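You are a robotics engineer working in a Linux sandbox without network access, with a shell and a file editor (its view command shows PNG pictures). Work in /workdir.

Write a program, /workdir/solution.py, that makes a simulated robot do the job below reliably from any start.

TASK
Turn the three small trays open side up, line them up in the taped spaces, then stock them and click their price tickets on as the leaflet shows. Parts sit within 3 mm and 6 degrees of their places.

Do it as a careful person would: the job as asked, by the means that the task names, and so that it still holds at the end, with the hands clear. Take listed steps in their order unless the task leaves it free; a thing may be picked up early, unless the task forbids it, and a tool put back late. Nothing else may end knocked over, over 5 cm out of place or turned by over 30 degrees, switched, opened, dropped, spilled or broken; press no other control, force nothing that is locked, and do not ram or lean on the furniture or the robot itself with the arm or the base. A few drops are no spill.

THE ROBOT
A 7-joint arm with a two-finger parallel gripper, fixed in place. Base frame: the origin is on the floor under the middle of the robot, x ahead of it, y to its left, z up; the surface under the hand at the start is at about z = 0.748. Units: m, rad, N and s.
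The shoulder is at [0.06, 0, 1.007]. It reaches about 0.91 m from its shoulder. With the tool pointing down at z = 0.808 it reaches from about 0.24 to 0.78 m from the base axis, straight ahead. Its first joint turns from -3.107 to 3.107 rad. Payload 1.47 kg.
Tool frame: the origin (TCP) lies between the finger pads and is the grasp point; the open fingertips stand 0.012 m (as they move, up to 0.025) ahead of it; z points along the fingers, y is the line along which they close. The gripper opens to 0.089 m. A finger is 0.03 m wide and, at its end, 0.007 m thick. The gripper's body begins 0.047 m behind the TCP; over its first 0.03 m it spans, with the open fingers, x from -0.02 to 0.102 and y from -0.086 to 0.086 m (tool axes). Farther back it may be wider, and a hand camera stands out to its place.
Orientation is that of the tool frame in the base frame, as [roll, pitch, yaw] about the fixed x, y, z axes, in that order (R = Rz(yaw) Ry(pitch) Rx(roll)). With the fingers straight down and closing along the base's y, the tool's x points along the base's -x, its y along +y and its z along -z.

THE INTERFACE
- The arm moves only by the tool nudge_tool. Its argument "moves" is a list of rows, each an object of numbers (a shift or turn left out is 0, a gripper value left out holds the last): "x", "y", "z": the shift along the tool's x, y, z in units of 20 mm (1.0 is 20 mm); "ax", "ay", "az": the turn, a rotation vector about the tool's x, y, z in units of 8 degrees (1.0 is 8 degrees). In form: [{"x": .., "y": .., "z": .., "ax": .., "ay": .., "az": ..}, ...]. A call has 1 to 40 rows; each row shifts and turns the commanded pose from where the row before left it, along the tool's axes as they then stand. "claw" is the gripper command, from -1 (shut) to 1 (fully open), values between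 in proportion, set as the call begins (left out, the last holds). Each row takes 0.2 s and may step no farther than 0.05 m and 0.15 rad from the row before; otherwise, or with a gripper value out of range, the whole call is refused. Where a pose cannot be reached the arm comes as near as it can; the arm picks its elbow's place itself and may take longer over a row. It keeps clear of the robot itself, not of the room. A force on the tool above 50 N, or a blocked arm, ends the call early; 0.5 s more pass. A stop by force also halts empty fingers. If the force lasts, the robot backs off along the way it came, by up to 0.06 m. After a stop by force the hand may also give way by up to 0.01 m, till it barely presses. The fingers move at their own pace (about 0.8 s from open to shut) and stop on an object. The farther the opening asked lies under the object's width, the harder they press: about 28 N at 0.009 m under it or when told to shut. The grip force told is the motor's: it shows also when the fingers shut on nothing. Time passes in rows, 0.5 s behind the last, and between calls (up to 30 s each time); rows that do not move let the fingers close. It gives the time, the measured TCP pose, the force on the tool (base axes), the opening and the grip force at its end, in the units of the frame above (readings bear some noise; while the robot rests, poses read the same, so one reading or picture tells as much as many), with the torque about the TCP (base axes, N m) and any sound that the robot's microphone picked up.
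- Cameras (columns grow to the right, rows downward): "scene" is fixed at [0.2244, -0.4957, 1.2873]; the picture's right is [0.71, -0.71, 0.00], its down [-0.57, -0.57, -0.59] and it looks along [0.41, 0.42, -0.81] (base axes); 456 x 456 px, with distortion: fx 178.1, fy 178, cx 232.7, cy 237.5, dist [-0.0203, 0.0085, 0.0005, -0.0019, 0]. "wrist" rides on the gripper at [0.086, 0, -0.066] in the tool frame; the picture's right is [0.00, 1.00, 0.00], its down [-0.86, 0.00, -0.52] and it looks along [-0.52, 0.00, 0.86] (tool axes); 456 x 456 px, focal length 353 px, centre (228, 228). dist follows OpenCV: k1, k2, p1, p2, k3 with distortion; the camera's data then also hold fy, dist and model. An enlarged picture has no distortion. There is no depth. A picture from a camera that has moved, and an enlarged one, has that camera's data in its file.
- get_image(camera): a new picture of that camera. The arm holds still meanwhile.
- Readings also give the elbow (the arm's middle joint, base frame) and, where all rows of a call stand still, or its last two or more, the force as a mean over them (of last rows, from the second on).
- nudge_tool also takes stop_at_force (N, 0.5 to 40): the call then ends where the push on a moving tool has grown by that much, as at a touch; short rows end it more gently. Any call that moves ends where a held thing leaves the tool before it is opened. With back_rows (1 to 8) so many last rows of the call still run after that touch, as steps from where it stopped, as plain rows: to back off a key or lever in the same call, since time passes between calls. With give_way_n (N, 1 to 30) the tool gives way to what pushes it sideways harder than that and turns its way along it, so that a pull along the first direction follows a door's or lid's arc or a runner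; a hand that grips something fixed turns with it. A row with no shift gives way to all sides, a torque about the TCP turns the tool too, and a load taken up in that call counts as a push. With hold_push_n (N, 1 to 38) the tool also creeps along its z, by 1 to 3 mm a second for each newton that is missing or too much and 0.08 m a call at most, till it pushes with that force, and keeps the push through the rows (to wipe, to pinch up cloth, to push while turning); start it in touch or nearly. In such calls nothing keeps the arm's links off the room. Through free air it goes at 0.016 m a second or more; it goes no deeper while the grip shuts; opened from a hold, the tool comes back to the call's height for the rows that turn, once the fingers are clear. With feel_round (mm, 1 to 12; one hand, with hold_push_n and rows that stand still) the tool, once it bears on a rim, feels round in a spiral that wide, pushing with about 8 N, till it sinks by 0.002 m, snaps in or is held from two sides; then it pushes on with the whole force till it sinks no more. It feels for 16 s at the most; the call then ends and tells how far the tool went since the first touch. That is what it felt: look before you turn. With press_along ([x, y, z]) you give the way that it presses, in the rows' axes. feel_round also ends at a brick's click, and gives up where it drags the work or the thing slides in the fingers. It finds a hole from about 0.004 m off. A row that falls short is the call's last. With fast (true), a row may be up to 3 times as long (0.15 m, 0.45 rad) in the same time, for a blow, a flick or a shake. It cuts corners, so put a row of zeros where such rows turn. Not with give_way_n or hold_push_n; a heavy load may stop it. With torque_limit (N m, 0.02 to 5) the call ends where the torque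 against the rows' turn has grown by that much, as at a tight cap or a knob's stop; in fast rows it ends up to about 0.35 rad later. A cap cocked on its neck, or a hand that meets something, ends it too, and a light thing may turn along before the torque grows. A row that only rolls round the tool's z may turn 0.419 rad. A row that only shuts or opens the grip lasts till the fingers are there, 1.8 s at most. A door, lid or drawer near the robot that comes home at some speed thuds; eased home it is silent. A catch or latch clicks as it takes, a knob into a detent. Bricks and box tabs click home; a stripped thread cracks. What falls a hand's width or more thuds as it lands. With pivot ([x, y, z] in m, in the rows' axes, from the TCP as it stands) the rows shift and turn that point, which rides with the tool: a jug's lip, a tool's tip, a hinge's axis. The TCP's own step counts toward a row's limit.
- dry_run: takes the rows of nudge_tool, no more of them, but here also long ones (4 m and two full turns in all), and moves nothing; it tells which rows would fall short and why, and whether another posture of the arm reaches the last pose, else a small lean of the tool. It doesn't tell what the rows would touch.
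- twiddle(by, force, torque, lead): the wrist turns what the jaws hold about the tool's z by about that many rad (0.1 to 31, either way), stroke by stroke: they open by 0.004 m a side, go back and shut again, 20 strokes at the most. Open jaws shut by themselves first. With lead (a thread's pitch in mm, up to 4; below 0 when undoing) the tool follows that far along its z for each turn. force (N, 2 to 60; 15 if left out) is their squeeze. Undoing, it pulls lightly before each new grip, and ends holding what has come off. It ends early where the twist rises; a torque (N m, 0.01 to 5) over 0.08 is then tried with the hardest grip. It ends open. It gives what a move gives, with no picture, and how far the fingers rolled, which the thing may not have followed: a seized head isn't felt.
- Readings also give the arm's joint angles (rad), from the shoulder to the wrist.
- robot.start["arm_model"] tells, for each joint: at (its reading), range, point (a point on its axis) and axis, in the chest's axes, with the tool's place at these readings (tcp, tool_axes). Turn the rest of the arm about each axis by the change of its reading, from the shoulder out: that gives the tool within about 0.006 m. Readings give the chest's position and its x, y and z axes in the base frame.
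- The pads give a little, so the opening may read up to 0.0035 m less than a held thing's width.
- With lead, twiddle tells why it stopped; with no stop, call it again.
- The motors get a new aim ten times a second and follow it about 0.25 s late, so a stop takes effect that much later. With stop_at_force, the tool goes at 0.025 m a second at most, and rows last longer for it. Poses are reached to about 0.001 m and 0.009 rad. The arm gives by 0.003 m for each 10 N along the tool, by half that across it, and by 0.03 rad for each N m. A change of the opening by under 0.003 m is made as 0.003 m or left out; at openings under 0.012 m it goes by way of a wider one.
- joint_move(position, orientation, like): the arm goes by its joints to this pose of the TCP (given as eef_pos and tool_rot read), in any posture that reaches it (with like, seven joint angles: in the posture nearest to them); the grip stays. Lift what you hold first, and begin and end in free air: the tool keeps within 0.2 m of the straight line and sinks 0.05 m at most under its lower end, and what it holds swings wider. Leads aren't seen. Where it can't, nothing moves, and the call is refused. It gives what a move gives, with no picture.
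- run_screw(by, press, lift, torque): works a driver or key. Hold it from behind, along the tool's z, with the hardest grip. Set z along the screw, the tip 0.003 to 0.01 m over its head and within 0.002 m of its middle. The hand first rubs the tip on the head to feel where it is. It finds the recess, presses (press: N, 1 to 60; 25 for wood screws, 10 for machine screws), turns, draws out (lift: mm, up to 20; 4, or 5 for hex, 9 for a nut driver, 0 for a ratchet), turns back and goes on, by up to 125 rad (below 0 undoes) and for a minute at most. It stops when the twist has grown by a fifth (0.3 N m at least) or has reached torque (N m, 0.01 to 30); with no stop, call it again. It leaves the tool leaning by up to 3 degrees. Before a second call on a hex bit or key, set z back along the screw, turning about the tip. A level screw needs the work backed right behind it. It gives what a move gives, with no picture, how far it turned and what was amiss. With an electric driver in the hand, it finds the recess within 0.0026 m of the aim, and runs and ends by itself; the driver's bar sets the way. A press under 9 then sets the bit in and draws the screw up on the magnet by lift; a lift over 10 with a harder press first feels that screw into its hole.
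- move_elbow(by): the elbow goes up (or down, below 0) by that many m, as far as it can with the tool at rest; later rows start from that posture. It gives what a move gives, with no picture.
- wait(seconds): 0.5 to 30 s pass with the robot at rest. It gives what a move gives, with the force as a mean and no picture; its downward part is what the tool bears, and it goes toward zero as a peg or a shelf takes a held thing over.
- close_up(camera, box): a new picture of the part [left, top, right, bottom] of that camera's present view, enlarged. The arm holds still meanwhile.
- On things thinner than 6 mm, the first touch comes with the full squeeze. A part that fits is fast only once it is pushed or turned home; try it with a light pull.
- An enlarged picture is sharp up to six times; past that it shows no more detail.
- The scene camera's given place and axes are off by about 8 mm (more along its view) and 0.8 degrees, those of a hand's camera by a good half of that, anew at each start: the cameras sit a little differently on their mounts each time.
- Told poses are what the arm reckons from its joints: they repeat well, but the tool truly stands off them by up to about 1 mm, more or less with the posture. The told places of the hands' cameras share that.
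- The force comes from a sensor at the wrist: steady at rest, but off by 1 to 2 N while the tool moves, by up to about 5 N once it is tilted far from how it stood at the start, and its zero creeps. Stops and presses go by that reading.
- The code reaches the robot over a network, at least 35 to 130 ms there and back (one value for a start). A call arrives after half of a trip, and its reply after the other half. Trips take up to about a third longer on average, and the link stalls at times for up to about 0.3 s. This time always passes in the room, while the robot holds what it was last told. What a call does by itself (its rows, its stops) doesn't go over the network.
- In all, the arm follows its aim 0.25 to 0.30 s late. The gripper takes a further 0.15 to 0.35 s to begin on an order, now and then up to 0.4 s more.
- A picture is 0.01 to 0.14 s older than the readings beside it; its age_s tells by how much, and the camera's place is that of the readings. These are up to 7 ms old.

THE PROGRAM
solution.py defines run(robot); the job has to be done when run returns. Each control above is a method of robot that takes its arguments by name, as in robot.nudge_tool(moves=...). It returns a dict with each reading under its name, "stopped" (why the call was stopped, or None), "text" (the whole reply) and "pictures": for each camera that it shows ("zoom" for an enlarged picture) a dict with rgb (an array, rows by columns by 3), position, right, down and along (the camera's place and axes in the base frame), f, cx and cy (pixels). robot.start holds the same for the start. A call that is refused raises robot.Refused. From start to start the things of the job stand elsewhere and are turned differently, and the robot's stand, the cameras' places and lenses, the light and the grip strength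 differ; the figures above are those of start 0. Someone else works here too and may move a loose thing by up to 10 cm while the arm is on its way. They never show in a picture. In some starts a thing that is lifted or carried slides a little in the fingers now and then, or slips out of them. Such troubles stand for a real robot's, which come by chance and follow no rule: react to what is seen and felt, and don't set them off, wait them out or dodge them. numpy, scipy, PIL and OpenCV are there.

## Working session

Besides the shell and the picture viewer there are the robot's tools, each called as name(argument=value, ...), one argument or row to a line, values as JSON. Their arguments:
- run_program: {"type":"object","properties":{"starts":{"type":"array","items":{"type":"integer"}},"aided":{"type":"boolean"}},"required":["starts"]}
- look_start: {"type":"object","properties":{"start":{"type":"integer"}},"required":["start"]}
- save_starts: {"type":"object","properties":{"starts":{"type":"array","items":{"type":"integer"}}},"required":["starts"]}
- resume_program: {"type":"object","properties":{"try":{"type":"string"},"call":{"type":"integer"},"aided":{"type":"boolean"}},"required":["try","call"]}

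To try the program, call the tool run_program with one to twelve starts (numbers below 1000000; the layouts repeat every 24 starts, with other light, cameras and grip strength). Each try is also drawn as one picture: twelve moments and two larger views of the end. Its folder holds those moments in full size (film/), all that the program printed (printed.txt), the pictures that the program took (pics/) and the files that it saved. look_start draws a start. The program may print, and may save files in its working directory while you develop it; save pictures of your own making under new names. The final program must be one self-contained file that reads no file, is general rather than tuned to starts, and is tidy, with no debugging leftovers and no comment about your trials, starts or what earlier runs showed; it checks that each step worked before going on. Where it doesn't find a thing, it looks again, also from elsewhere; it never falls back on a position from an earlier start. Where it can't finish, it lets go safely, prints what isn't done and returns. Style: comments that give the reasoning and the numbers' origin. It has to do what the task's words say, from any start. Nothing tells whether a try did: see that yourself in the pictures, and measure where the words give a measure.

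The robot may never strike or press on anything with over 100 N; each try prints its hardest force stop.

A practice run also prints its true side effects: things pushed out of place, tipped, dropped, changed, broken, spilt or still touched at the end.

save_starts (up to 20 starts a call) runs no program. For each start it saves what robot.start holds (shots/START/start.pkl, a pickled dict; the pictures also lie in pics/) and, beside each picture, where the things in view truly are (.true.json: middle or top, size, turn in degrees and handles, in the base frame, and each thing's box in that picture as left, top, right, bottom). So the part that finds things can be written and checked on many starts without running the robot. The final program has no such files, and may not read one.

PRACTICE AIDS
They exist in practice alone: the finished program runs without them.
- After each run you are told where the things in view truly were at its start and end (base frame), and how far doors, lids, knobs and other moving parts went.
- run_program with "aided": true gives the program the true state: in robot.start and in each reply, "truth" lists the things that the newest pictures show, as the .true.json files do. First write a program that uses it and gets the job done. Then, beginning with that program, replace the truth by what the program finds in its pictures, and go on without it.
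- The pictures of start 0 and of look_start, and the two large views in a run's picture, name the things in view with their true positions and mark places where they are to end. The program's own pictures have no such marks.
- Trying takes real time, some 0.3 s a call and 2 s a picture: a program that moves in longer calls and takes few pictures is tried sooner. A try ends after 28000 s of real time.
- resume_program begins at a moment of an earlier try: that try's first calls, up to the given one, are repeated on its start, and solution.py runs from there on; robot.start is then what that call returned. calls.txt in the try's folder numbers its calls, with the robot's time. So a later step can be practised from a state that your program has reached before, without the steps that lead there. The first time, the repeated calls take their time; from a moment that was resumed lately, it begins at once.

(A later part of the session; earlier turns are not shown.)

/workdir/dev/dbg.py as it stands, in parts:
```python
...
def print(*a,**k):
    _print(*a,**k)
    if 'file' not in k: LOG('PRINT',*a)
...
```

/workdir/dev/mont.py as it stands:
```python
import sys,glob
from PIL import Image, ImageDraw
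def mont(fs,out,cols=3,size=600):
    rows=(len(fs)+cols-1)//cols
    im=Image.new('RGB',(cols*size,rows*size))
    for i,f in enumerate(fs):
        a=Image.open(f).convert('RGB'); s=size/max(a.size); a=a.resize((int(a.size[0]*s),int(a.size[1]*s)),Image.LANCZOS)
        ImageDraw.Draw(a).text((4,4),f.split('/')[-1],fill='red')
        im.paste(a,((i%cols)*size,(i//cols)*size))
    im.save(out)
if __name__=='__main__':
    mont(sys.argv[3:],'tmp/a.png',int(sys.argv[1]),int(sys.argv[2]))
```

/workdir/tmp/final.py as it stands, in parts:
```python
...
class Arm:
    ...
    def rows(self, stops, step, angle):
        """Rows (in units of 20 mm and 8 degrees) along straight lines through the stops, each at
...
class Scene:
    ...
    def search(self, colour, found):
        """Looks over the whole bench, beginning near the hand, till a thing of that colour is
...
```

run_program(
  starts=[86,87,88,89,90,91,92,93,94,95,144,145],
)

```text
start 86: the program ran to its end; ended at 1424 s after 1065 calls; force stops 0; side effects: none; picture: runs/072_start86/film.png
truly, at the start (base frame, m): 
truly, at the end (base frame, m): small basket tray middle [0.399, 0.133, 0.786], turned -90.0 degrees; small basket tray middle [0.4, -0.105, 0.786], turned -90.0 degrees; small basket tray middle [0.4, -0.343, 0.786], turned -90.0 degrees; dish bar pack middle [0.399, 0.191, 0.779], turned 0.0 degrees; scrub pad pack middle [0.4, -0.106, 0.786], turned 0.0 degrees; scrub pad pack middle [0.401, -0.163, 0.786], turned 0.0 degrees; laundry bar pack middle [0.401, -0.402, 0.782], turned 0.0 degrees; laundry bar pack middle [0.399, -0.285, 0.782], turned 0.0 degrees; laundry bar pack middle [0.399, -0.343, 0.782], turned 0.0 degrees; price ticket middle [0.275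, -0.105, 0.781], turned -90.0 degrees; price ticket middle [0.275, -0.343, 0.781], turned -90.0 degrees
All done.

start 87: the program ran to its end; ended at 1462 s after 1042 calls; force stops 0; side effects: none; picture: runs/072_start87/film.png
truly, at the start (base frame, m): 
truly, at the end (base frame, m): small basket tray middle [0.401, 0.184, 0.786], turned -90.0 degrees; small basket tray middle [0.4, -0.055, 0.786], turned -90.0 degrees; small basket tray middle [0.4, -0.294, 0.786], turned -90.0 degrees; dish bar pack middle [0.401, 0.184, 0.779], turned 0.0 degrees; dish bar pack middle [0.4, 0.241, 0.779], turned 0.0 degrees; dish bar pack middle [0.401, 0.125, 0.779], turned 0.0 degrees; scrub pad pack middle [0.4, -0.055, 0.786], turned 0.0 degrees; scrub pad pack middle [0.4, -0.112, 0.786], turned 0.0 degrees; laundry bar pack middle [0.4, -0.236, 0.782], turned 0.0 degrees; laundry bar pack middle [0.4, -0.294, 0.782], turned 0.0 degrees; laundry bar pack middle [0.4, -0.35, 0.782], turned 0.0 degrees; price ticket middle [0.275, 0.183, 0.781], turned -90.0 degrees; price ticket middle [0.275, -0.055, 0.781], turned -90.0 degrees; price ticket middle [0.275, -0.293, 0.781], turned -90.0 degrees; leaflet middle [0.79, -0.099, 0.873], turned -88.0 degrees
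All done.

start 88: the program ran to its end; ended at 1871 s after 1370 calls; force stops 0; side effects: none; picture: runs/072_start88/film.png
truly, at the start (base frame, m): 
truly, at the end (base frame, m): small basket tray middle [0.4, 0.433, 0.786], turned -90.0 degrees; small basket tray middle [0.4, 0.195, 0.786], turned -90.0 degrees; small basket tray middle [0.4, -0.043, 0.786], turned -90.0 degrees; dish bar pack middle [0.4, 0.376, 0.779], turned 0.0 degrees; dish bar pack middle [0.4, 0.491, 0.779], turned 0.0 degrees; dish bar pack middle [0.399, 0.433, 0.779], turned 0.0 degrees; scrub pad pack middle [0.4, 0.253, 0.786], turned 0.0 degrees; scrub pad pack middle [0.399, 0.138, 0.786], turned 0.0 degrees; scrub pad pack middle [0.4, 0.195, 0.786], turned 0.0 degrees; laundry bar pack middle [0.4, 0.016, 0.782], turned 0.0 degrees; laundry bar pack middle [0.401, -0.101, 0.782], turned 0.0 degrees; laundry bar pack middle [0.399, -0.042, 0.782], turned 0.0 degrees; price ticket middle [0.275, 0.433, 0.781], turned -90.0 degrees; price ticket middle [0.275, 0.195, 0.781], turned -90.0 degrees; price ticket middle [0.275, -0.043, 0.781], turned -90.0 degrees
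Trying to stock the blue cartons: the blue carton met something.
Trying to click the green ticket on: the green ticket met something.
Trying to click the blue ticket on: the blue ticket has slipped.
All done.

start 89: the program ran to its end; ended at 1525 s after 1103 calls; force stops 0; side effects: none; picture: runs/072_start89/film.png
truly, at the start (base frame, m): 
truly, at the end (base frame, m): small basket tray middle [0.45, -0.054, 0.786], turned -90.0 degrees; small basket tray middle [0.449, -0.293, 0.786], turned -90.0 degrees; scrub pad pack middle [0.45, -0.054, 0.786], turned 0.0 degrees; scrub pad pack middle [0.45, -0.112, 0.786], turned 0.0 degrees; laundry bar pack middle [0.449, -0.235, 0.782], turned 0.0 degrees; laundry bar pack middle [0.449, -0.292, 0.782], turned 0.0 degrees; laundry bar pack middle [0.449, -0.351, 0.782], turned 0.0 degrees; price ticket middle [0.325, 0.183, 0.781], turned -90.0 degrees; price ticket middle [0.325, -0.055, 0.781], turned -90.0 degrees; price ticket middle [0.325, -0.293, 0.781], turned -90.0 degrees
Trying to stock the blue cartons: the blue carton met something.
All done.

start 90: the program ran to its end; ended at 1505 s after 1066 calls; force stops 0; side effects: none; picture: runs/072_start90/film.png
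truly, at the start (base frame, m): 
truly, at the end (base frame, m): small basket tray middle [0.5, 0.185, 0.786], turned -90.0 degrees; small basket tray middle [0.499, -0.055, 0.786], turned -90.0 degrees; small basket tray middle [0.499, -0.292, 0.786], turned -90.0 degrees; dish bar pack middle [0.5, 0.185, 0.779], turned 0.0 degrees; dish bar pack middle [0.499, 0.243, 0.779], turned 0.0 degrees; dish bar pack middle [0.5, 0.127, 0.779], turned 0.0 degrees; scrub pad pack middle [0.499, -0.054, 0.786], turned 0.0 degrees; scrub pad pack middle [0.499, 0.004, 0.786], turned 0.0 degrees; scrub pad pack middle [0.499, -0.112, 0.786], turned 0.0 degrees; laundry bar pack middle [0.5, -0.35, 0.782], turned 0.0 degrees; laundry bar pack middle [0.499, -0.234, 0.782], turned 0.0 degrees; laundry bar pack middle [0.5, -0.292, 0.782], turned 0.0 degrees; price ticket middle [0.375, -0.055, 0.781], turned -90.0 degrees; price ticket middle [0.375, -0.293, 0.781], turned -90.0 degrees
All done.

start 91: the program ran to its end; ended at 1695 s after 1240 calls; force stops 0; side effects: none; picture: runs/072_start91/film.png
truly, at the start (base frame, m): 
truly, at the end (base frame, m): small basket tray middle [0.45, -0.104, 0.786], turned -90.0 degrees; small basket tray middle [0.45, -0.342, 0.786], turned -90.0 degrees; scrub pad pack middle [0.45, -0.104, 0.786], turned 0.0 degrees; scrub pad pack middle [0.449, -0.162, 0.786], turned 0.0 degrees; laundry bar pack middle [0.45, -0.284, 0.782], turned 0.0 degrees; laundry bar pack middle [0.449, -0.342, 0.782], turned 0.0 degrees; laundry bar pack middle [0.45, -0.4, 0.782], turned 0.0 degrees; price ticket middle [0.325, 0.133, 0.781], turned -90.0 degrees; price ticket middle [0.325, -0.105, 0.781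], turned -90.0 degrees; price ticket middle [0.325, -0.343, 0.781], turned -90.0 degrees
Trying to stock the green cartons: the held thing left the tool; the commanded pose is now the measured one.
Trying to stock the yellow cartons: stopped in row 5: the held thing left the tool; the commanded pose is now the measured one.
Trying to stock the yellow cartons: the held thing left the tool; the commanded pose is now the measured one.
All done.

start 92: the program ran to its end; ended at 1471 s after 1065 calls; force stops 0; side effects: none; picture: runs/072_start92/film.png
truly, at the start (base frame, m): 
truly, at the end (base frame, m): small basket tray middle [0.4, 0.234, 0.786], turned -90.0 degrees; small basket tray middle [0.4, -0.004, 0.786], turned -90.0 degrees; small basket tray middle [0.401, -0.243, 0.786], turned -90.0 degrees; dish bar pack middle [0.4, 0.291, 0.779], turned 0.0 degrees; dish bar pack middle [0.401, 0.234, 0.779], turned 0.0 degrees; dish bar pack middle [0.4, 0.175, 0.779], turned 0.0 degrees; scrub pad pack middle [0.4, -0.005, 0.786], turned 0.0 degrees; scrub pad pack middle [0.401, 0.054, 0.786], turned 0.0 degrees; scrub pad pack middle [0.401, -0.063, 0.786], turned 0.0 degrees; laundry bar pack middle [0.401, -0.185, 0.782], turned 0.0 degrees; laundry bar pack middle [0.401, -0.302, 0.782], turned 0.0 degrees; laundry bar pack middle [0.4, -0.243, 0.782], turned 0.0 degrees; price ticket middle [0.275, 0.233, 0.781], turned -90.0 degrees; price ticket middle [0.275, -0.243, 0.781], turned -90.0 degrees
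All done.

start 93: the program ran to its end; ended at 1736 s after 1246 calls; force stops 0; side effects: none; picture: runs/072_start93/film.png
truly, at the start (base frame, m): 
truly, at the end (base frame, m): small basket tray middle [0.4, 0.083, 0.786], turned -90.0 degrees; small basket tray middle [0.4, -0.155, 0.786], turned -90.0 degrees; small basket tray middle [0.4, -0.393, 0.786], turned -90.0 degrees; dish bar pack middle [0.4, 0.142, 0.779], turned 0.0 degrees; dish bar pack middle [0.401, 0.083, 0.779], turned 0.0 degrees; dish bar pack middle [0.4, 0.026, 0.779], turned 0.0 degrees; scrub pad pack middle [0.4, -0.155, 0.786], turned 0.0 degrees; scrub pad pack middle [0.4, -0.097, 0.786], turned 0.0 degrees; scrub pad pack middle [0.4, -0.213, 0.786], turned 0.0 degrees; laundry bar pack middle [0.4, -0.45, 0.782], turned 0.0 degrees; laundry bar pack middle [0.399, -0.334, 0.782], turned 0.0 degrees; laundry bar pack middle [0.4, -0.392, 0.782], turned 0.0 degrees; price ticket middle [0.275, 0.083, 0.781], turned -90.0 degrees; price ticket middle [0.275, -0.155, 0.781], turned -90.0 degrees; price ticket middle [0.275, -0.393, 0.781], turned -90.0 degrees
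Trying to slide the tray for the yellow cartons up to the studs: the tray doesn't slide to where it is to be turned.
Trying to stock the green cartons: the fingers missed the green carton.
All done.

start 94: the program ran to its end; ended at 1760 s after 1259 calls; force stops 0; side effects: none; picture: runs/072_start94/film.png
truly, at the start (base frame, m): 
truly, at the end (base frame, m): small basket tray middle [0.4, 0.133, 0.786], turned -90.0 degrees; small basket tray middle [0.4, -0.105, 0.786], turned -90.0 degrees; small basket tray middle [0.4, -0.342, 0.786], turned -90.0 degrees; dish bar pack middle [0.399, 0.133, 0.779], turned 0.0 degrees; dish bar pack middle [0.4, 0.19, 0.779], turned 0.0 degrees; dish bar pack middle [0.401, 0.076, 0.779], turned 0.0 degrees; scrub pad pack middle [0.4, -0.162, 0.786], turned 0.0 degrees; laundry bar pack middle [0.401, -0.4, 0.782], turned 0.0 degrees; laundry bar pack middle [0.401, -0.343, 0.782], turned 0.0 degrees; laundry bar pack middle [0.4, -0.284, 0.782], turned 0.0 degrees; price ticket middle [0.275, -0.105, 0.781], turned -90.0 degrees; price ticket middle [0.275, -0.343, 0.781], turned -90.0 degrees
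Trying to line up the tray for the green cartons: the fingers missed the tray's wall.
Trying to line up the tray for the green cartons: the tray is caught on something.
Trying to click the yellow ticket on: the held thing left the tool; the commanded pose is now the measured one.
Trying to click the blue ticket on: stopped in row 5: the held thing left the tool; the commanded pose is now the measured one.
All done.

start 95: the program ran to its end; ended at 1591 s after 1116 calls; force stops 0; side effects: none; picture: runs/072_start95/film.png
truly, at the start (base frame, m): 
truly, at the end (base frame, m): small basket tray middle [0.45, 0.233, 0.786], turned -90.0 degrees; small basket tray middle [0.45, -0.005, 0.786], turned -90.0 degrees; small basket tray middle [0.451, -0.243, 0.786], turned -90.0 degrees; scrub pad pack middle [0.45, -0.062, 0.786], turned 0.0 degrees; laundry bar pack middle [0.451, -0.3, 0.782], turned 0.0 degrees; laundry bar pack middle [0.451, -0.184, 0.782], turned 0.0 degrees; laundry bar pack middle [0.45, -0.242, 0.782], turned 0.0 degrees; price ticket middle [0.325, 0.233, 0.781], turned -90.0 degrees; price ticket middle [0.325, -0.005, 0.781], turned -90.0 degrees; price ticket middle [0.325, -0.243, 0.781], turned -90.0 degrees
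All done.

start 144: the program ran to its end; ended at 1802 s after 1315 calls; force stops 0; side effects: none; picture: runs/072_start144/film.png
truly, at the start (base frame, m): 
truly, at the end (base frame, m): small basket tray middle [0.401, 0.133, 0.786], turned -90.0 degrees; small basket tray middle [0.4, -0.105, 0.786], turned -90.0 degrees; small basket tray middle [0.401, -0.343, 0.786], turned -90.0 degrees; dish bar pack middle [0.401, 0.132, 0.779], turned 0.0 degrees; dish bar pack middle [0.401, 0.19, 0.779], turned 0.0 degrees; dish bar pack middle [0.401, 0.074, 0.779], turned 0.0 degrees; scrub pad pack middle [0.4, -0.105, 0.786], turned 0.0 degrees; scrub pad pack middle [0.4, -0.048, 0.786], turned 0.0 degrees; scrub pad pack middle [0.4, -0.163, 0.786], turned 0.0 degrees; laundry bar pack middle [0.401, -0.401, 0.782], turned 0.0 degrees; laundry bar pack middle [0.401, -0.285, 0.782], turned 0.0 degrees; laundry bar pack middle [0.401, -0.344, 0.782], turned 0.0 degrees; price ticket middle [0.275, 0.133, 0.781], turned -90.0 degrees; price ticket middle [0.275, -0.105, 0.781], turned -90.0 degrees; price ticket middle [0.275, -0.343, 0.781], turned -90.0 degrees
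Trying to stock the blue cartons: stopped in row 4: the held thing left the tool; the commanded pose is now the measured one.
Trying to stock the blue cartons: stopped in row 5: the held thing left the tool; the commanded pose is now the measured one.
All done.

start 145: the program ran to its end; ended at 1443 s after 1062 calls; force stops 0; side effects: none; picture: runs/072_start145/film.png
truly, at the start (base frame, m): 
truly, at the end (base frame, m): small basket tray middle [0.401, 0.232, 0.786], turned -90.0 degrees; small basket tray middle [0.4, -0.005, 0.786], turned -90.0 degrees; small basket tray middle [0.401, -0.243, 0.786], turned -90.0 degrees; dish bar pack middle [0.401, 0.174, 0.779], turned 0.0 degrees; dish bar pack middle [0.401, 0.233, 0.779], turned 0.0 degrees; dish bar pack middle [0.4, 0.29, 0.779], turned 0.0 degrees; scrub pad pack middle [0.4, -0.005, 0.786], turned 0.0 degrees; scrub pad pack middle [0.4, 0.052, 0.786], turned 0.0 degrees; scrub pad pack middle [0.401, -0.064, 0.786], turned 0.0 degrees; laundry bar pack middle [0.402, -0.301, 0.782], turned 0.0 degrees; laundry bar pack middle [0.401, -0.185, 0.782], turned 0.0 degrees; laundry bar pack middle [0.401, -0.243, 0.782], turned 0.0 degrees; price ticket middle [0.275, 0.233, 0.781], turned -90.0 degrees; price ticket middle [0.275, -0.243, 0.781], turned -90.0 degrees
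All done.
```

```bash
cd /workdir; sed -n '1,48p' runs/072_start93/log.txt | cut -c1-170; grep -B5 -A8 "missed the green" runs/072_start93/log.txt | cut -c1-190; echo; grep -B12 -A14 "missed the tray's wall" runs/072_start94/log.txt | cut -c1-190
```

```text
[0 t0 cpu0] STEP find the plate
[37 t48 cpu15] STEP look over the bench
[56 t84 cpu19] STEP slide the tray for the green cartons up to the studs
[61 t92 cpu19] seen green down [-22.5  58.9   0. ] -3.19 1.0 1 0.0
[66 t100 cpu19] pressed 2.88 [ 0.4  0.5 -0.1] [-2.2 -1.1  6.9]
[67 t102 cpu19] dragged [ 1.4  1.2 -0. ] [1.1 2.1 4.8]
[72 t108 cpu19] seen green down [-29.8  10.4   0. ] 1.35 1.0 1 0.0
[72 t108 cpu19] STEP slide the tray for the blue cartons up to the studs
[75 t112 cpu20] seen blue down [-17.8 -26.3   0. ] -13.04 0.89 1 0.0
[79 t117 cpu20] pressed 2.88 [-0.3 -0.9 -0. ] [-0.9  0.7  4.5]
[80 t118 cpu20] pressed 4.47 [-0.3 -0.8 -0.1] [-1.5  0.3  7. ]
[81 t119 cpu20] dragged [ 1.7 -1.9 -0.4] [ 1.3 -1.   5.4]
[85 t123 cpu20] seen blue down [-29.7 -13.8   0. ] -3.15 0.93 1 0.0
[89 t128 cpu20] pressed 2.88 [ 0.1 -0.  -0. ] [-1.1  1.2  5. ]
[90 t129 cpu20] pressed 4.26 [ 0.4 -0.4 -0. ] [-1.5  1.9  6.9]
[91 t130 cpu20] dragged [ 1.  -2.6 -0.3] [ 0.7 -0.7  5.7]
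[95 t134 cpu20] seen blue down [-31.2 -13.7   0. ] -1.83 0.91 1 0.0
[95 t134 cpu20] STEP slide the tray for the yellow cartons up to the studs
[98 t137 cpu22] seen yellow down [-5.6 15.9  0. ] 20.81 0.97 1 0.0
[102 t145 cpu22] pressed 2.88 [ 0.2  0.  -0.1] [-1.4  0.2  5.3]
[103 t146 cpu22] pressed 4.23 [ 0.6 -0.2 -0.2] [-3.   1.   9.1]
[104 t147 cpu22] dragged [ 2.7  0.5 -0.1] [1.2 1.6 7.9]
[109 t153 cpu24] seen yellow down [-21.2   4.7   0. ] 10.49 1.0 1 0.0
[114 t162 cpu24] pressed 2.88 [ 0.4  0.1 -0.1] [-1.4  0.3  5.7]
[115 t163 cpu24] pressed 4.08 [ 0.8 -0.1 -0.2] [-1.9  1.7  8.8]
[116 t164 cpu24] dragged [ 2.2 -0.  -0. ] [1.4 1.9 7.6]
[121 t170 cpu25] seen yellow down [-21.4   4.1   0. ] 10.5 1.0 1 0.0
[126 t178 cpu25] pressed 2.88 [ 0.5 -0.3  0.1] [-1.7  0.9  6.2]
[127 t180 cpu25] dragged [1.8 0.1 0.1] [1.2 0.8 5.4]
[132 t185 cpu27] seen yellow down [-21.6   4.    0. ] 10.09 1.0 1 0.0
[137 t194 cpu27] pressed 2.88 [ 0.4 -0.6  0.2] [-1.4  0.6  5.3]
[138 t195 cpu27] pressed 4.14 [ 0.4 -0.5  0.1] [-2.1  0.1  8.5]
[139 t196 cpu27] dragged [ 1.7 -0.7 -0.2] [0.5 1.8 8. ]
[144 t202 cpu27] seen yellow down [-25.    2.3   0. ] 7.38 0.89 1 0.0
[149 t209 cpu27] pressed 2.88 [ 0.1 -0.1 -0. ] [-1.6  0.7  6.1]
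[150 t210 cpu27] pressed 3.99 [ 0.6 -0.3 -0.1] [-2.6  1.1  9. ]
[151 t211 cpu27] dragged [ 2.5 -1.1 -0.2] [1.  0.2 6.5]
[156 t217 cpu27] seen yellow down [-25.5   2.4   0. ] 7.22 0.94 1 0.0
[161 t224 cpu28] pressed 2.88 [-0.1 -0.7 -0.1] [-0.9 -0.3  5.3]
[162 t225 cpu28] pressed 4.2 [ 0.  -0.7 -0.2] [-2.1  0.2  8.4]
[163 t226 cpu28] dragged [ 1.8 -0.9 -0.1] [0.7 0.8 7. ]
[164 t227 cpu28] PRINT Trying to slide the tray for the yellow cartons up to the studs: the tray doesn't slide to where it is to be turned.
[166 t231 cpu28] STEP slide the tray for the yellow cartons up to the studs
[170 t236 cpu28] seen yellow down [-25.    2.1   0. ] 6.81 0.93 1 0.0
[175 t243 cpu28] pressed 2.88 [0.5 0.  0.1] [-0.9  0.5  5.2]
[176 t244 cpu28] pressed 4.08 [ 1.  -0.2 -0. ] [-2.7  1.6  8.8]
[177 t245 cpu28] dragged [ 1.8 -0.6 -0. ] [0.9 0.4 6.9]
[182 t250 cpu28] seen yellow down [-24.2   1.7   0. ] 6.48 0.9 1 0.0
[428 t613 cpu36] seen green up [-0.1  0.3  0. ] 0.01 0.97 1 0.0
[428 t613 cpu36] stock green [(array([1.1, 0.3]), -0.0, 1.0)]
[432 t620 cpu38] MOVE carton green up -> up cost 4.78 grip 0.0 tilt 0.0 0.0 open 66.0 45.6 rooms 0.08 2.2 from [195.3 188.2 -16. ] to [ -0.1 300.1   3. ]
[436 t626 cpu38] hover 1.0 1.0 0.68 [ 0.2 -0.1] -0.03
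[439 t633 cpu38] shut tool [594.7  34.3 783.2] err [-0.5  0.5 -0.3] F [ 0.   0.1 -0.4] gap 35.7
[439 t633 cpu38] PRINT Trying to stock the green cartons: the fingers missed the green carton.
[441 t637 cpu38] STEP stock the green cartons
[454 t653 cpu39] examine green carton [0.0] [195.3 188.2 -16. ]
[463 t666 cpu40] tumbled [('c', 0.88), ('c', 0.64), ('c', 0.61), ('c', 0.59), ('c', 0.52)] [0.87]
[473 t682 cpu41] barcode green [ 0.  -0.4 -4.6]
[473 t682 cpu41] examined green carton up 0.88 [209.2 102.5 -16. ] z [0. 0. 1.] x [0.9 0.4 0. ]
[476 t685 cpu41] seen green up [0.4 0.4 0. ] 0.01 1.0 1 0.0
[476 t685 cpu41] stock green [(array([1.4, 0.4]), -0.1, 1.0)]
[480 t692 cpu44] MOVE carton green up -> up cost 11.96 grip 2.26 tilt 0.0 0.0 open 55.0 45.6 rooms 0.24 6.78 from [209.1 102.3 -16. ] to [  0.2 300.2   3. ]

[158 t243 cpu21] drawn tool [ 428.  -354.   906.7] err [-1.9  0.4  2.9] F [-2.8  0.1  9.5] gap 31.7
[159 t244 cpu21] drawn tool [ 430.3 -354.2  922.7] err [ 0.4  0.2 -1.1] F [-0.7  0.6 -1.1] gap 2.6
[160 t246 cpu21] lifted tool [ 429.6 -354.9  922.2] err [-0.3 -0.5 -1.6] F [-0.5  0.5 -0.9] gap 2.6
[161 t250 cpu21] above tool [ 326.2 -344.3  814.1] err [ 0.1 -1.1 -0.9] F [ 0.4 -0.2 -0.8] gap 2.6
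[162 t252 cpu21] down tool [ 326.8 -344.3  801.5] err [ 0.7 -1.1  0.5] F [-0.1 -0.8  1.6] gap 2.6
[168 t259 cpu21] seen blue up [-0.4 -1.9  0. ] -0.26 1.0 1 0.0
[168 t259 cpu21] STEP line up the tray for the green cartons
[172 t264 cpu21] seen green up [-0.2 -1.   0. ] -0.03 0.97 1 0.0
[179 t278 cpu22] pinched tool [480.  132.3 805.4] err [-0.2  0.5  0.6] F [-0.1  0.2  1.3] gap 3.3
[180 t279 cpu22] shifted tool [480.3 132.7 804.9] err [-0.1 -0.2  0.1] F [-0.5 -0.7  1.9] gap 3.3
[186 t286 cpu22] seen green up [-0.  -1.2  0. ] 0.06 0.99 1 0.0
[191 t295 cpu22] pinched tool [480.2 132.2 805. ] err [-0.1  0.4  0.2] F [-0.2  0.  -0.1] gap 0.0
[192 t296 cpu22] PRINT Trying to line up the tray for the green cartons: the fingers missed the tray's wall.
[194 t300 cpu22] STEP line up the tray for the green cartons
[198 t304 cpu23] seen green up [31.9 68.7  0. ] 0.3 1.0 1 0.0
[201 t308 cpu24] seen green up [32.4 68.9  0. ] 0.31 1.0 1 0.0
[206 t317 cpu24] pinched tool [512.4 202.  805.3] err [-0.3 -0.2  0.5] F [0.6 0.6 1.5] gap 3.3
[208 t328 cpu24] PRINT Trying to line up the tray for the green cartons: the tray is caught on something.
[213 t334 cpu24] STEP line up the tray for the green cartons
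[217 t339 cpu25] seen green up [-2.8 -1.8  0. ] -0.05 0.93 1 0.0
[220 t343 cpu25] seen green up [-2.9 -1.5  0. ] -0.13 0.98 1 0.0
[225 t352 cpu26] pinched tool [477.6 131.3 805.3] err [0.1 0.1 0.5] F [-0.2  0.1  1.1] gap 3.3
[226 t352 cpu26] shifted tool [480.2 132.8 805.5] err [-0.2 -0.1  0.7] F [-0.5 -0.5  1.2] gap 3.3
[232 t360 cpu26] seen green up [ 0.3 -0.1  0. ] -0.1 1.0 1 0.0
[232 t360 cpu26] STEP line up the tray for the yellow cartons
[235 t363 cpu26] seen yellow up [-0.2 -1.   0. ] 0.14 0.99 1 0.0
[240 t373 cpu26] pinched tool [ 480.2 -106.   805. ] err [-0.1 -0.1  0.2] F [0.5 0.  1.5] gap 3.3
```

```bash
cd /workdir; sed -n '48,85p' runs/072_start93/log.txt | cut -c1-170; ls runs/072_start93/n0[012]*.jpg | head -30; python dev/mont.py 4 320 $(ls runs/072_start93/n0[01]*.jpg | sed -n '7,22p')
```

```text
[182 t250 cpu28] seen yellow down [-24.2   1.7   0. ] 6.48 0.9 1 0.0
[187 t258 cpu28] pressed 2.88 [ 0.3 -0.2 -0.1] [-1.5  0.5  5.6]
[188 t259 cpu28] pressed 4.11 [ 0.7 -0.4 -0.2] [-2.8  1.7  8.9]
[189 t260 cpu28] dragged [ 2.7 -0.9 -0. ] [1.1 0.4 7.3]
[194 t266 cpu28] seen yellow down [-25.6   2.    0. ] 6.01 0.97 1 0.0
[199 t273 cpu28] pressed 2.88 [ 0.6 -0.1 -0. ] [-1.2  0.2  5.1]
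[200 t274 cpu28] pressed 4.23 [ 1.  -0.3 -0.1] [-3.   1.4  8.8]
[201 t275 cpu28] dragged [ 2.3 -0.6  0.1] [0.5 0.8 6.9]
[207 t283 cpu29] seen yellow down [-25.    2.2   0. ] 5.62 0.9 1 0.0
[213 t292 cpu29] pressed 2.88 [ 0.  -0.2 -0. ] [-1.8  0.8  6. ]
[214 t293 cpu29] dragged [ 1.7 -0.2  0.2] [0.5 0.4 4.4]
[219 t299 cpu29] seen yellow down [-24.4   1.6   0. ] 5.12 0.99 1 0.0
[224 t306 cpu29] pressed 2.88 [ 0.2 -0.2  0.2] [-1.4  1.8  6.3]
[225 t308 cpu29] dragged [ 2.1 -0.2 -0. ] [1.4 0.3 4.5]
[230 t313 cpu29] seen yellow down [-26.8   0.7   0. ] 3.72 0.99 1 0.0
[230 t313 cpu29] STEP turn the tray for the yellow cartons
[233 t316 cpu29] seen yellow down [-26.6   0.9   0. ] 3.83 0.98 1 0.0
[238 t323 cpu29] pressed 2.88 [ 0.1  0.4 -0. ] [-1.8  0.8  6.2]
[239 t324 cpu29] dragged [ 1.5 -0.6 -0. ] [0.6 0.3 4.8]
[244 t330 cpu30] seen yellow down [-26.1   0.5   0. ] 3.53 0.98 1 0.0
[249 t337 cpu30] pressed 2.88 [ 0.5 -0.4 -0. ] [-0.9  0.   6.1]
[250 t338 cpu30] dragged [ 1.8 -0.9  0.1] [1.4 0.3 4.6]
[255 t343 cpu30] seen yellow down [-26.    0.4   0. ] 3.41 0.98 1 0.0
[260 t351 cpu30] pressed 2.88 [ 0.3 -0.5 -0.1] [-1.   0.   4.7]
[261 t352 cpu30] pressed 4.29 [ 0.4 -0.6 -0.2] [-2.2  0.4  8.1]
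[262 t352 cpu30] dragged [ 2.2 -1.  -0. ] [ 1.2 -1.   5.3]
[267 t358 cpu30] seen yellow down [-29.6  -0.    0. ] 1.22 0.97 1 0.0
[274 t375 cpu30] levered tool [ 345.5 -154.8  920.5] err [-0.5  0.2 -0.1] F [ 0.3  0.1 -0.7] gap 88.7
[278 t383 cpu30] drawn tool [ 447.8 -155.5  907.5] err [-2.  -0.6  3.6] F [-2.2 -0.2  8.7] gap 31.3
[279 t384 cpu30] drawn tool [ 449.4 -155.1  924.4] err [-0.4 -0.2  0.5] F [ 0.5  0.2 -1.6] gap 2.7
[280 t385 cpu30] lifted tool [ 449.5 -155.1  924.2] err [-0.3 -0.2  0.3] F [ 0.4  0.1 -1.5] gap 2.7
[281 t389 cpu30] above tool [ 325.1 -153.9  815.2] err [-0.5  0.5  0. ] F [ 0.1  0.1 -1.3] gap 2.7
[282 t391 cpu30] down tool [ 326.  -154.2  801.9] err [0.4 0.2 0.7] F [ 0.3  0.  -0.8] gap 2.7
[288 t399 cpu30] seen yellow up [0.  1.3 0. ] 0.27 1.0 1 0.0
[288 t399 cpu30] STEP turn the tray for the green cartons
[291 t402 cpu31] seen green down [-30.   10.3   0. ] 1.38 0.99 1 0.0
[296 t415 cpu31] levered tool [345.7  93.6 920.9] err [0.1 0.3 0.3] F [ 0.4  0.1 -0.8] gap 88.7
[300 t424 cpu31] drawn tool [447.   93.9 907. ] err [-2.3  0.5  3.1] F [-2.5  0.4  7.6] gap 31.6
runs/072_start93/n0041.jpg
runs/072_start93/n0044.jpg
runs/072_start93/n0047.jpg
runs/072_start93/n0050.jpg
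runs/072_start93/n0053.jpg
runs/072_start93/n0056.jpg
runs/072_start93/n0061.jpg
runs/072_start93/n0072.jpg
runs/072_start93/n0075.jpg
runs/072_start93/n0085.jpg
runs/072_start93/n0095.jpg
runs/072_start93/n0098.jpg
runs/072_start93/n0109.jpg
runs/072_start93/n0121.jpg
runs/072_start93/n0132.jpg
runs/072_start93/n0144.jpg
runs/072_start93/n0156.jpg
runs/072_start93/n0170.jpg
runs/072_start93/n0182.jpg
runs/072_start93/n0194.jpg
runs/072_start93/n0207.jpg
runs/072_start93/n0219.jpg
runs/072_start93/n0230.jpg
runs/072_start93/n0233.jpg
runs/072_start93/n0244.jpg
runs/072_start93/n0255.jpg
runs/072_start93/n0267.jpg
runs/072_start93/n0288.jpg
runs/072_start93/n0291.jpg
```

View /workdir/tmp/a.png

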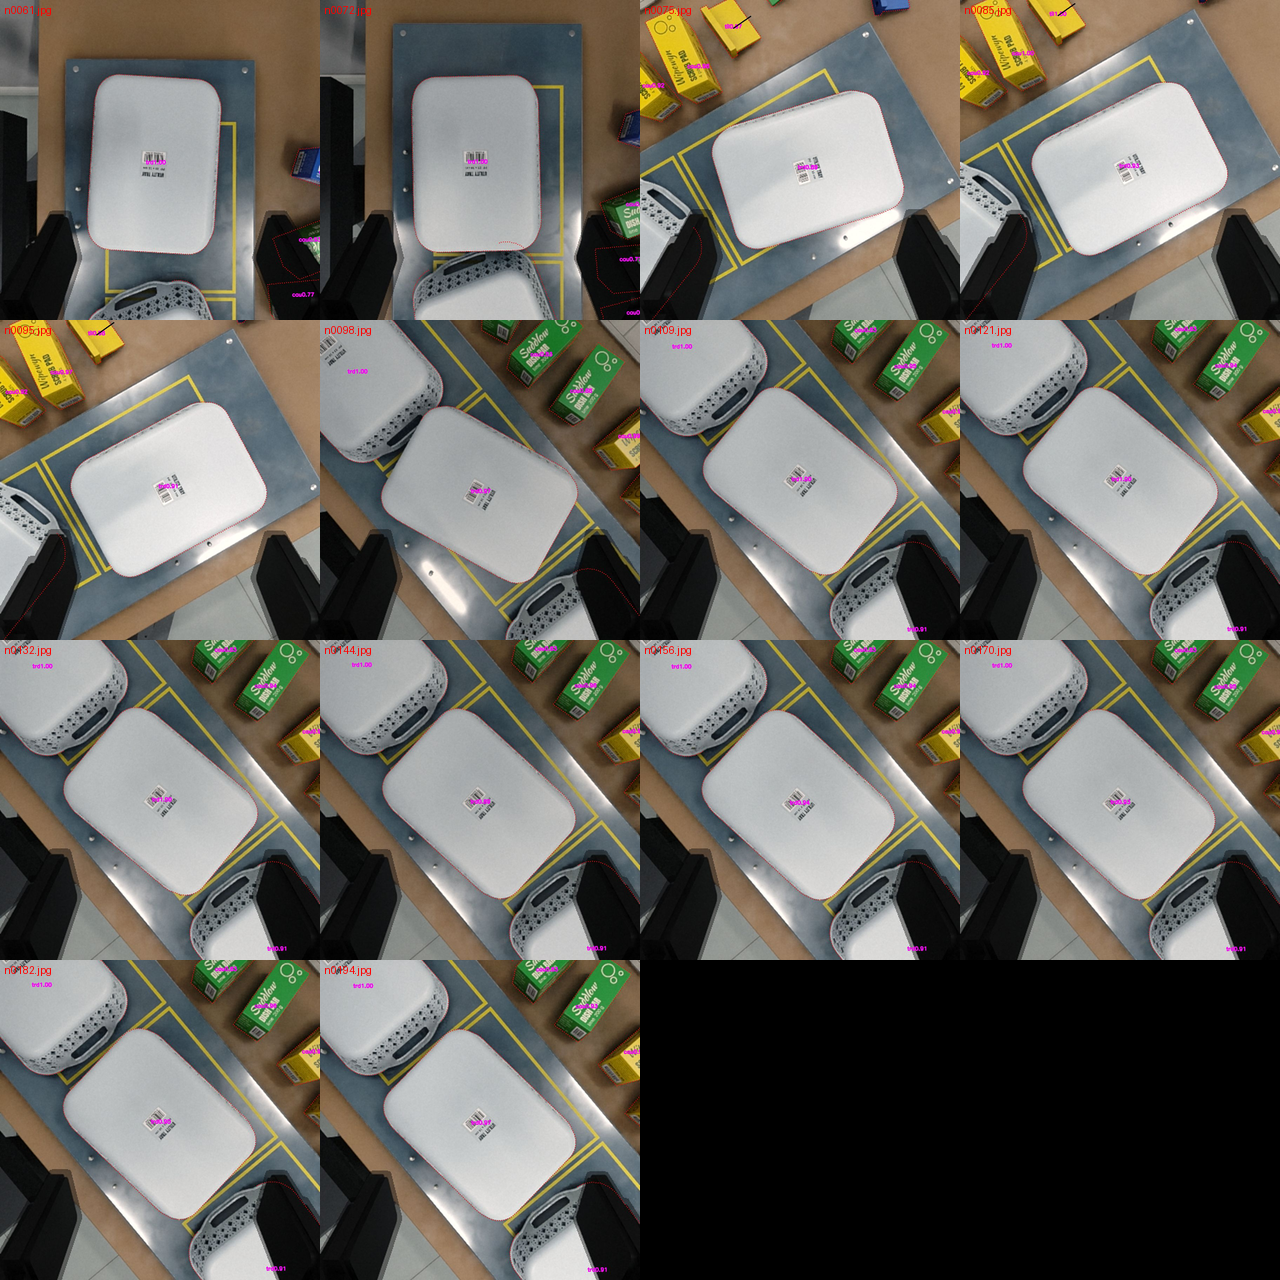

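```bash
cd /workdir; cat > tmp/y4.py <<'EOF'
import re,glob,collections,numpy as np
C=collections.Counter(); rows=[]
for f in sorted(glob.glob('runs/0[567]*/log.txt')):
    prev=None; dragged=False; n=collections.Counter()
    for l in open(f):
        m=re.search(r'seen (\w+) down \[([^\]]*)\] (\S+)',l)
        if m:
            c=m.group(1); x,y,_=map(float,m.group(2).split()); a=float(m.group(3)); a=(a+90)%180-90
            if dragged and prev and prev[0]==c:
                gy={'green':10,'yellow':0,'blue':-10}[c]
                rows.append((np.hypot(prev[1]+31,prev[2]-gy),abs(prev[3]),a*np.sign(prev[3]),np.hypot(x+31,y-gy),f[5:-8])); n[c]+=1
            prev=(c,x,y,a); dragged=False
        if ' dragged ' in l: dragged=True
    for c in n: C[n[c]]+=1
    if n and max(n.values())>3: print(f,dict(n))
print(sorted(C.items()))
R=np.array([r[:4] for r in rows]); R=R[R[:,1]>3]
ratio=R[:,0]/(R[:,1]*np.pi/180)
for lo,hi in ((0,40),(40,70),(70,110),(110,160),(160,250),(250,5000)):
    k=(ratio>=lo)&(ratio<hi); print(lo,hi,k.sum(),'left share',np.percentile(R[k,2]/R[k,1],[10,50,90,100]).round(2) if k.any() else '')
EOF
python tmp/y4.py
```

```text
runs/051_start9/log.txt {'green': 1, 'blue': 1, 'yellow': 4}
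runs/054_start4/log.txt {'green': 1, 'blue': 1, 'yellow': 6}
runs/054_start9/log.txt {'green': 1, 'blue': 1, 'yellow': 5}
runs/055_start4/log.txt {'green': 1, 'blue': 1, 'yellow': 4}
runs/056_start28/log.txt {'green': 1, 'blue': 1, 'yellow': 4}
runs/057_start52/log.txt {'green': 1, 'blue': 2, 'yellow': 5}
runs/062_start100/log.txt {'green': 1, 'blue': 1, 'yellow': 6}
runs/063_start124/log.txt {'green': 1, 'blue': 3, 'yellow': 5}
runs/070_start45/log.txt {'green': 1, 'blue': 3, 'yellow': 7}
runs/070_start74/log.txt {'green': 1, 'blue': 1, 'yellow': 4}
runs/070_start76/log.txt {'green': 1, 'blue': 1, 'yellow': 5}
runs/071_start69/log.txt {'green': 1, 'blue': 3, 'yellow': 8}
runs/072_start93/log.txt {'green': 1, 'blue': 2, 'yellow': 14}
[(1, 338), (2, 38), (3, 7), (4, 4), (5, 4), (6, 2), (7, 1), (8, 1), (14, 1)]
0 40 5 left share [0.6  0.74 0.83 0.86]
40 70 67 left share [0.66 0.85 0.95 1.  ]
70 110 66 left share [0.08 0.21 0.66 0.97]
110 160 49 left share [-0.05  0.01  0.1   0.17]
160 250 41 left share [-0.08 -0.05 -0.01  1.41]
250 5000 203 left share [-0.32 -0.15 -0.09  1.25]
```

```bash
cd /workdir && ls && wc -l src/*.py && grep -n "^def \|^    def \|^class " src/f_trays.py
```

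```text
data
dev
old
pics
runs
shots
solution.py
src
src_v1
src_v10
src_v11
src_v2
src_v3
src_v4
src_v5
src_v6
src_v7
src_v8
src_v9
start0
tmp
   265 src/a_head.py
   649 src/b_vision.py
   181 src/c_arm.py
   468 src/d_scene.py
   259 src/e_plan.py
   258 src/f_trays.py
   101 src/g_cartons.py
   180 src/h_tickets.py
   192 src/i_mishaps.py
    45 src/z_run.py
  2598 total
19:def see_tray(scene, colour):
44:def approach(scene, plans, *but):
63:def hanging(scene, tray):
69:def lift_handle(scene, tray, end):
98:def drag_tray(scene, tray, goal):
113:def at_rim(frame, point, pitch, gap, camera, depth=0.0):
121:def raised_rim(degrees):
130:def flip_plan(start, goal, aside, back, camera):
155:def flip_tray(scene, tray, goal):
191:def shift_tray(scene, tray, goal):
220:def stage(scene, colour):
225:def stage_tray(scene, colour):
237:def turn_tray(scene, colour):
246:def line_up_tray(scene, colour, aim=0.001):
```

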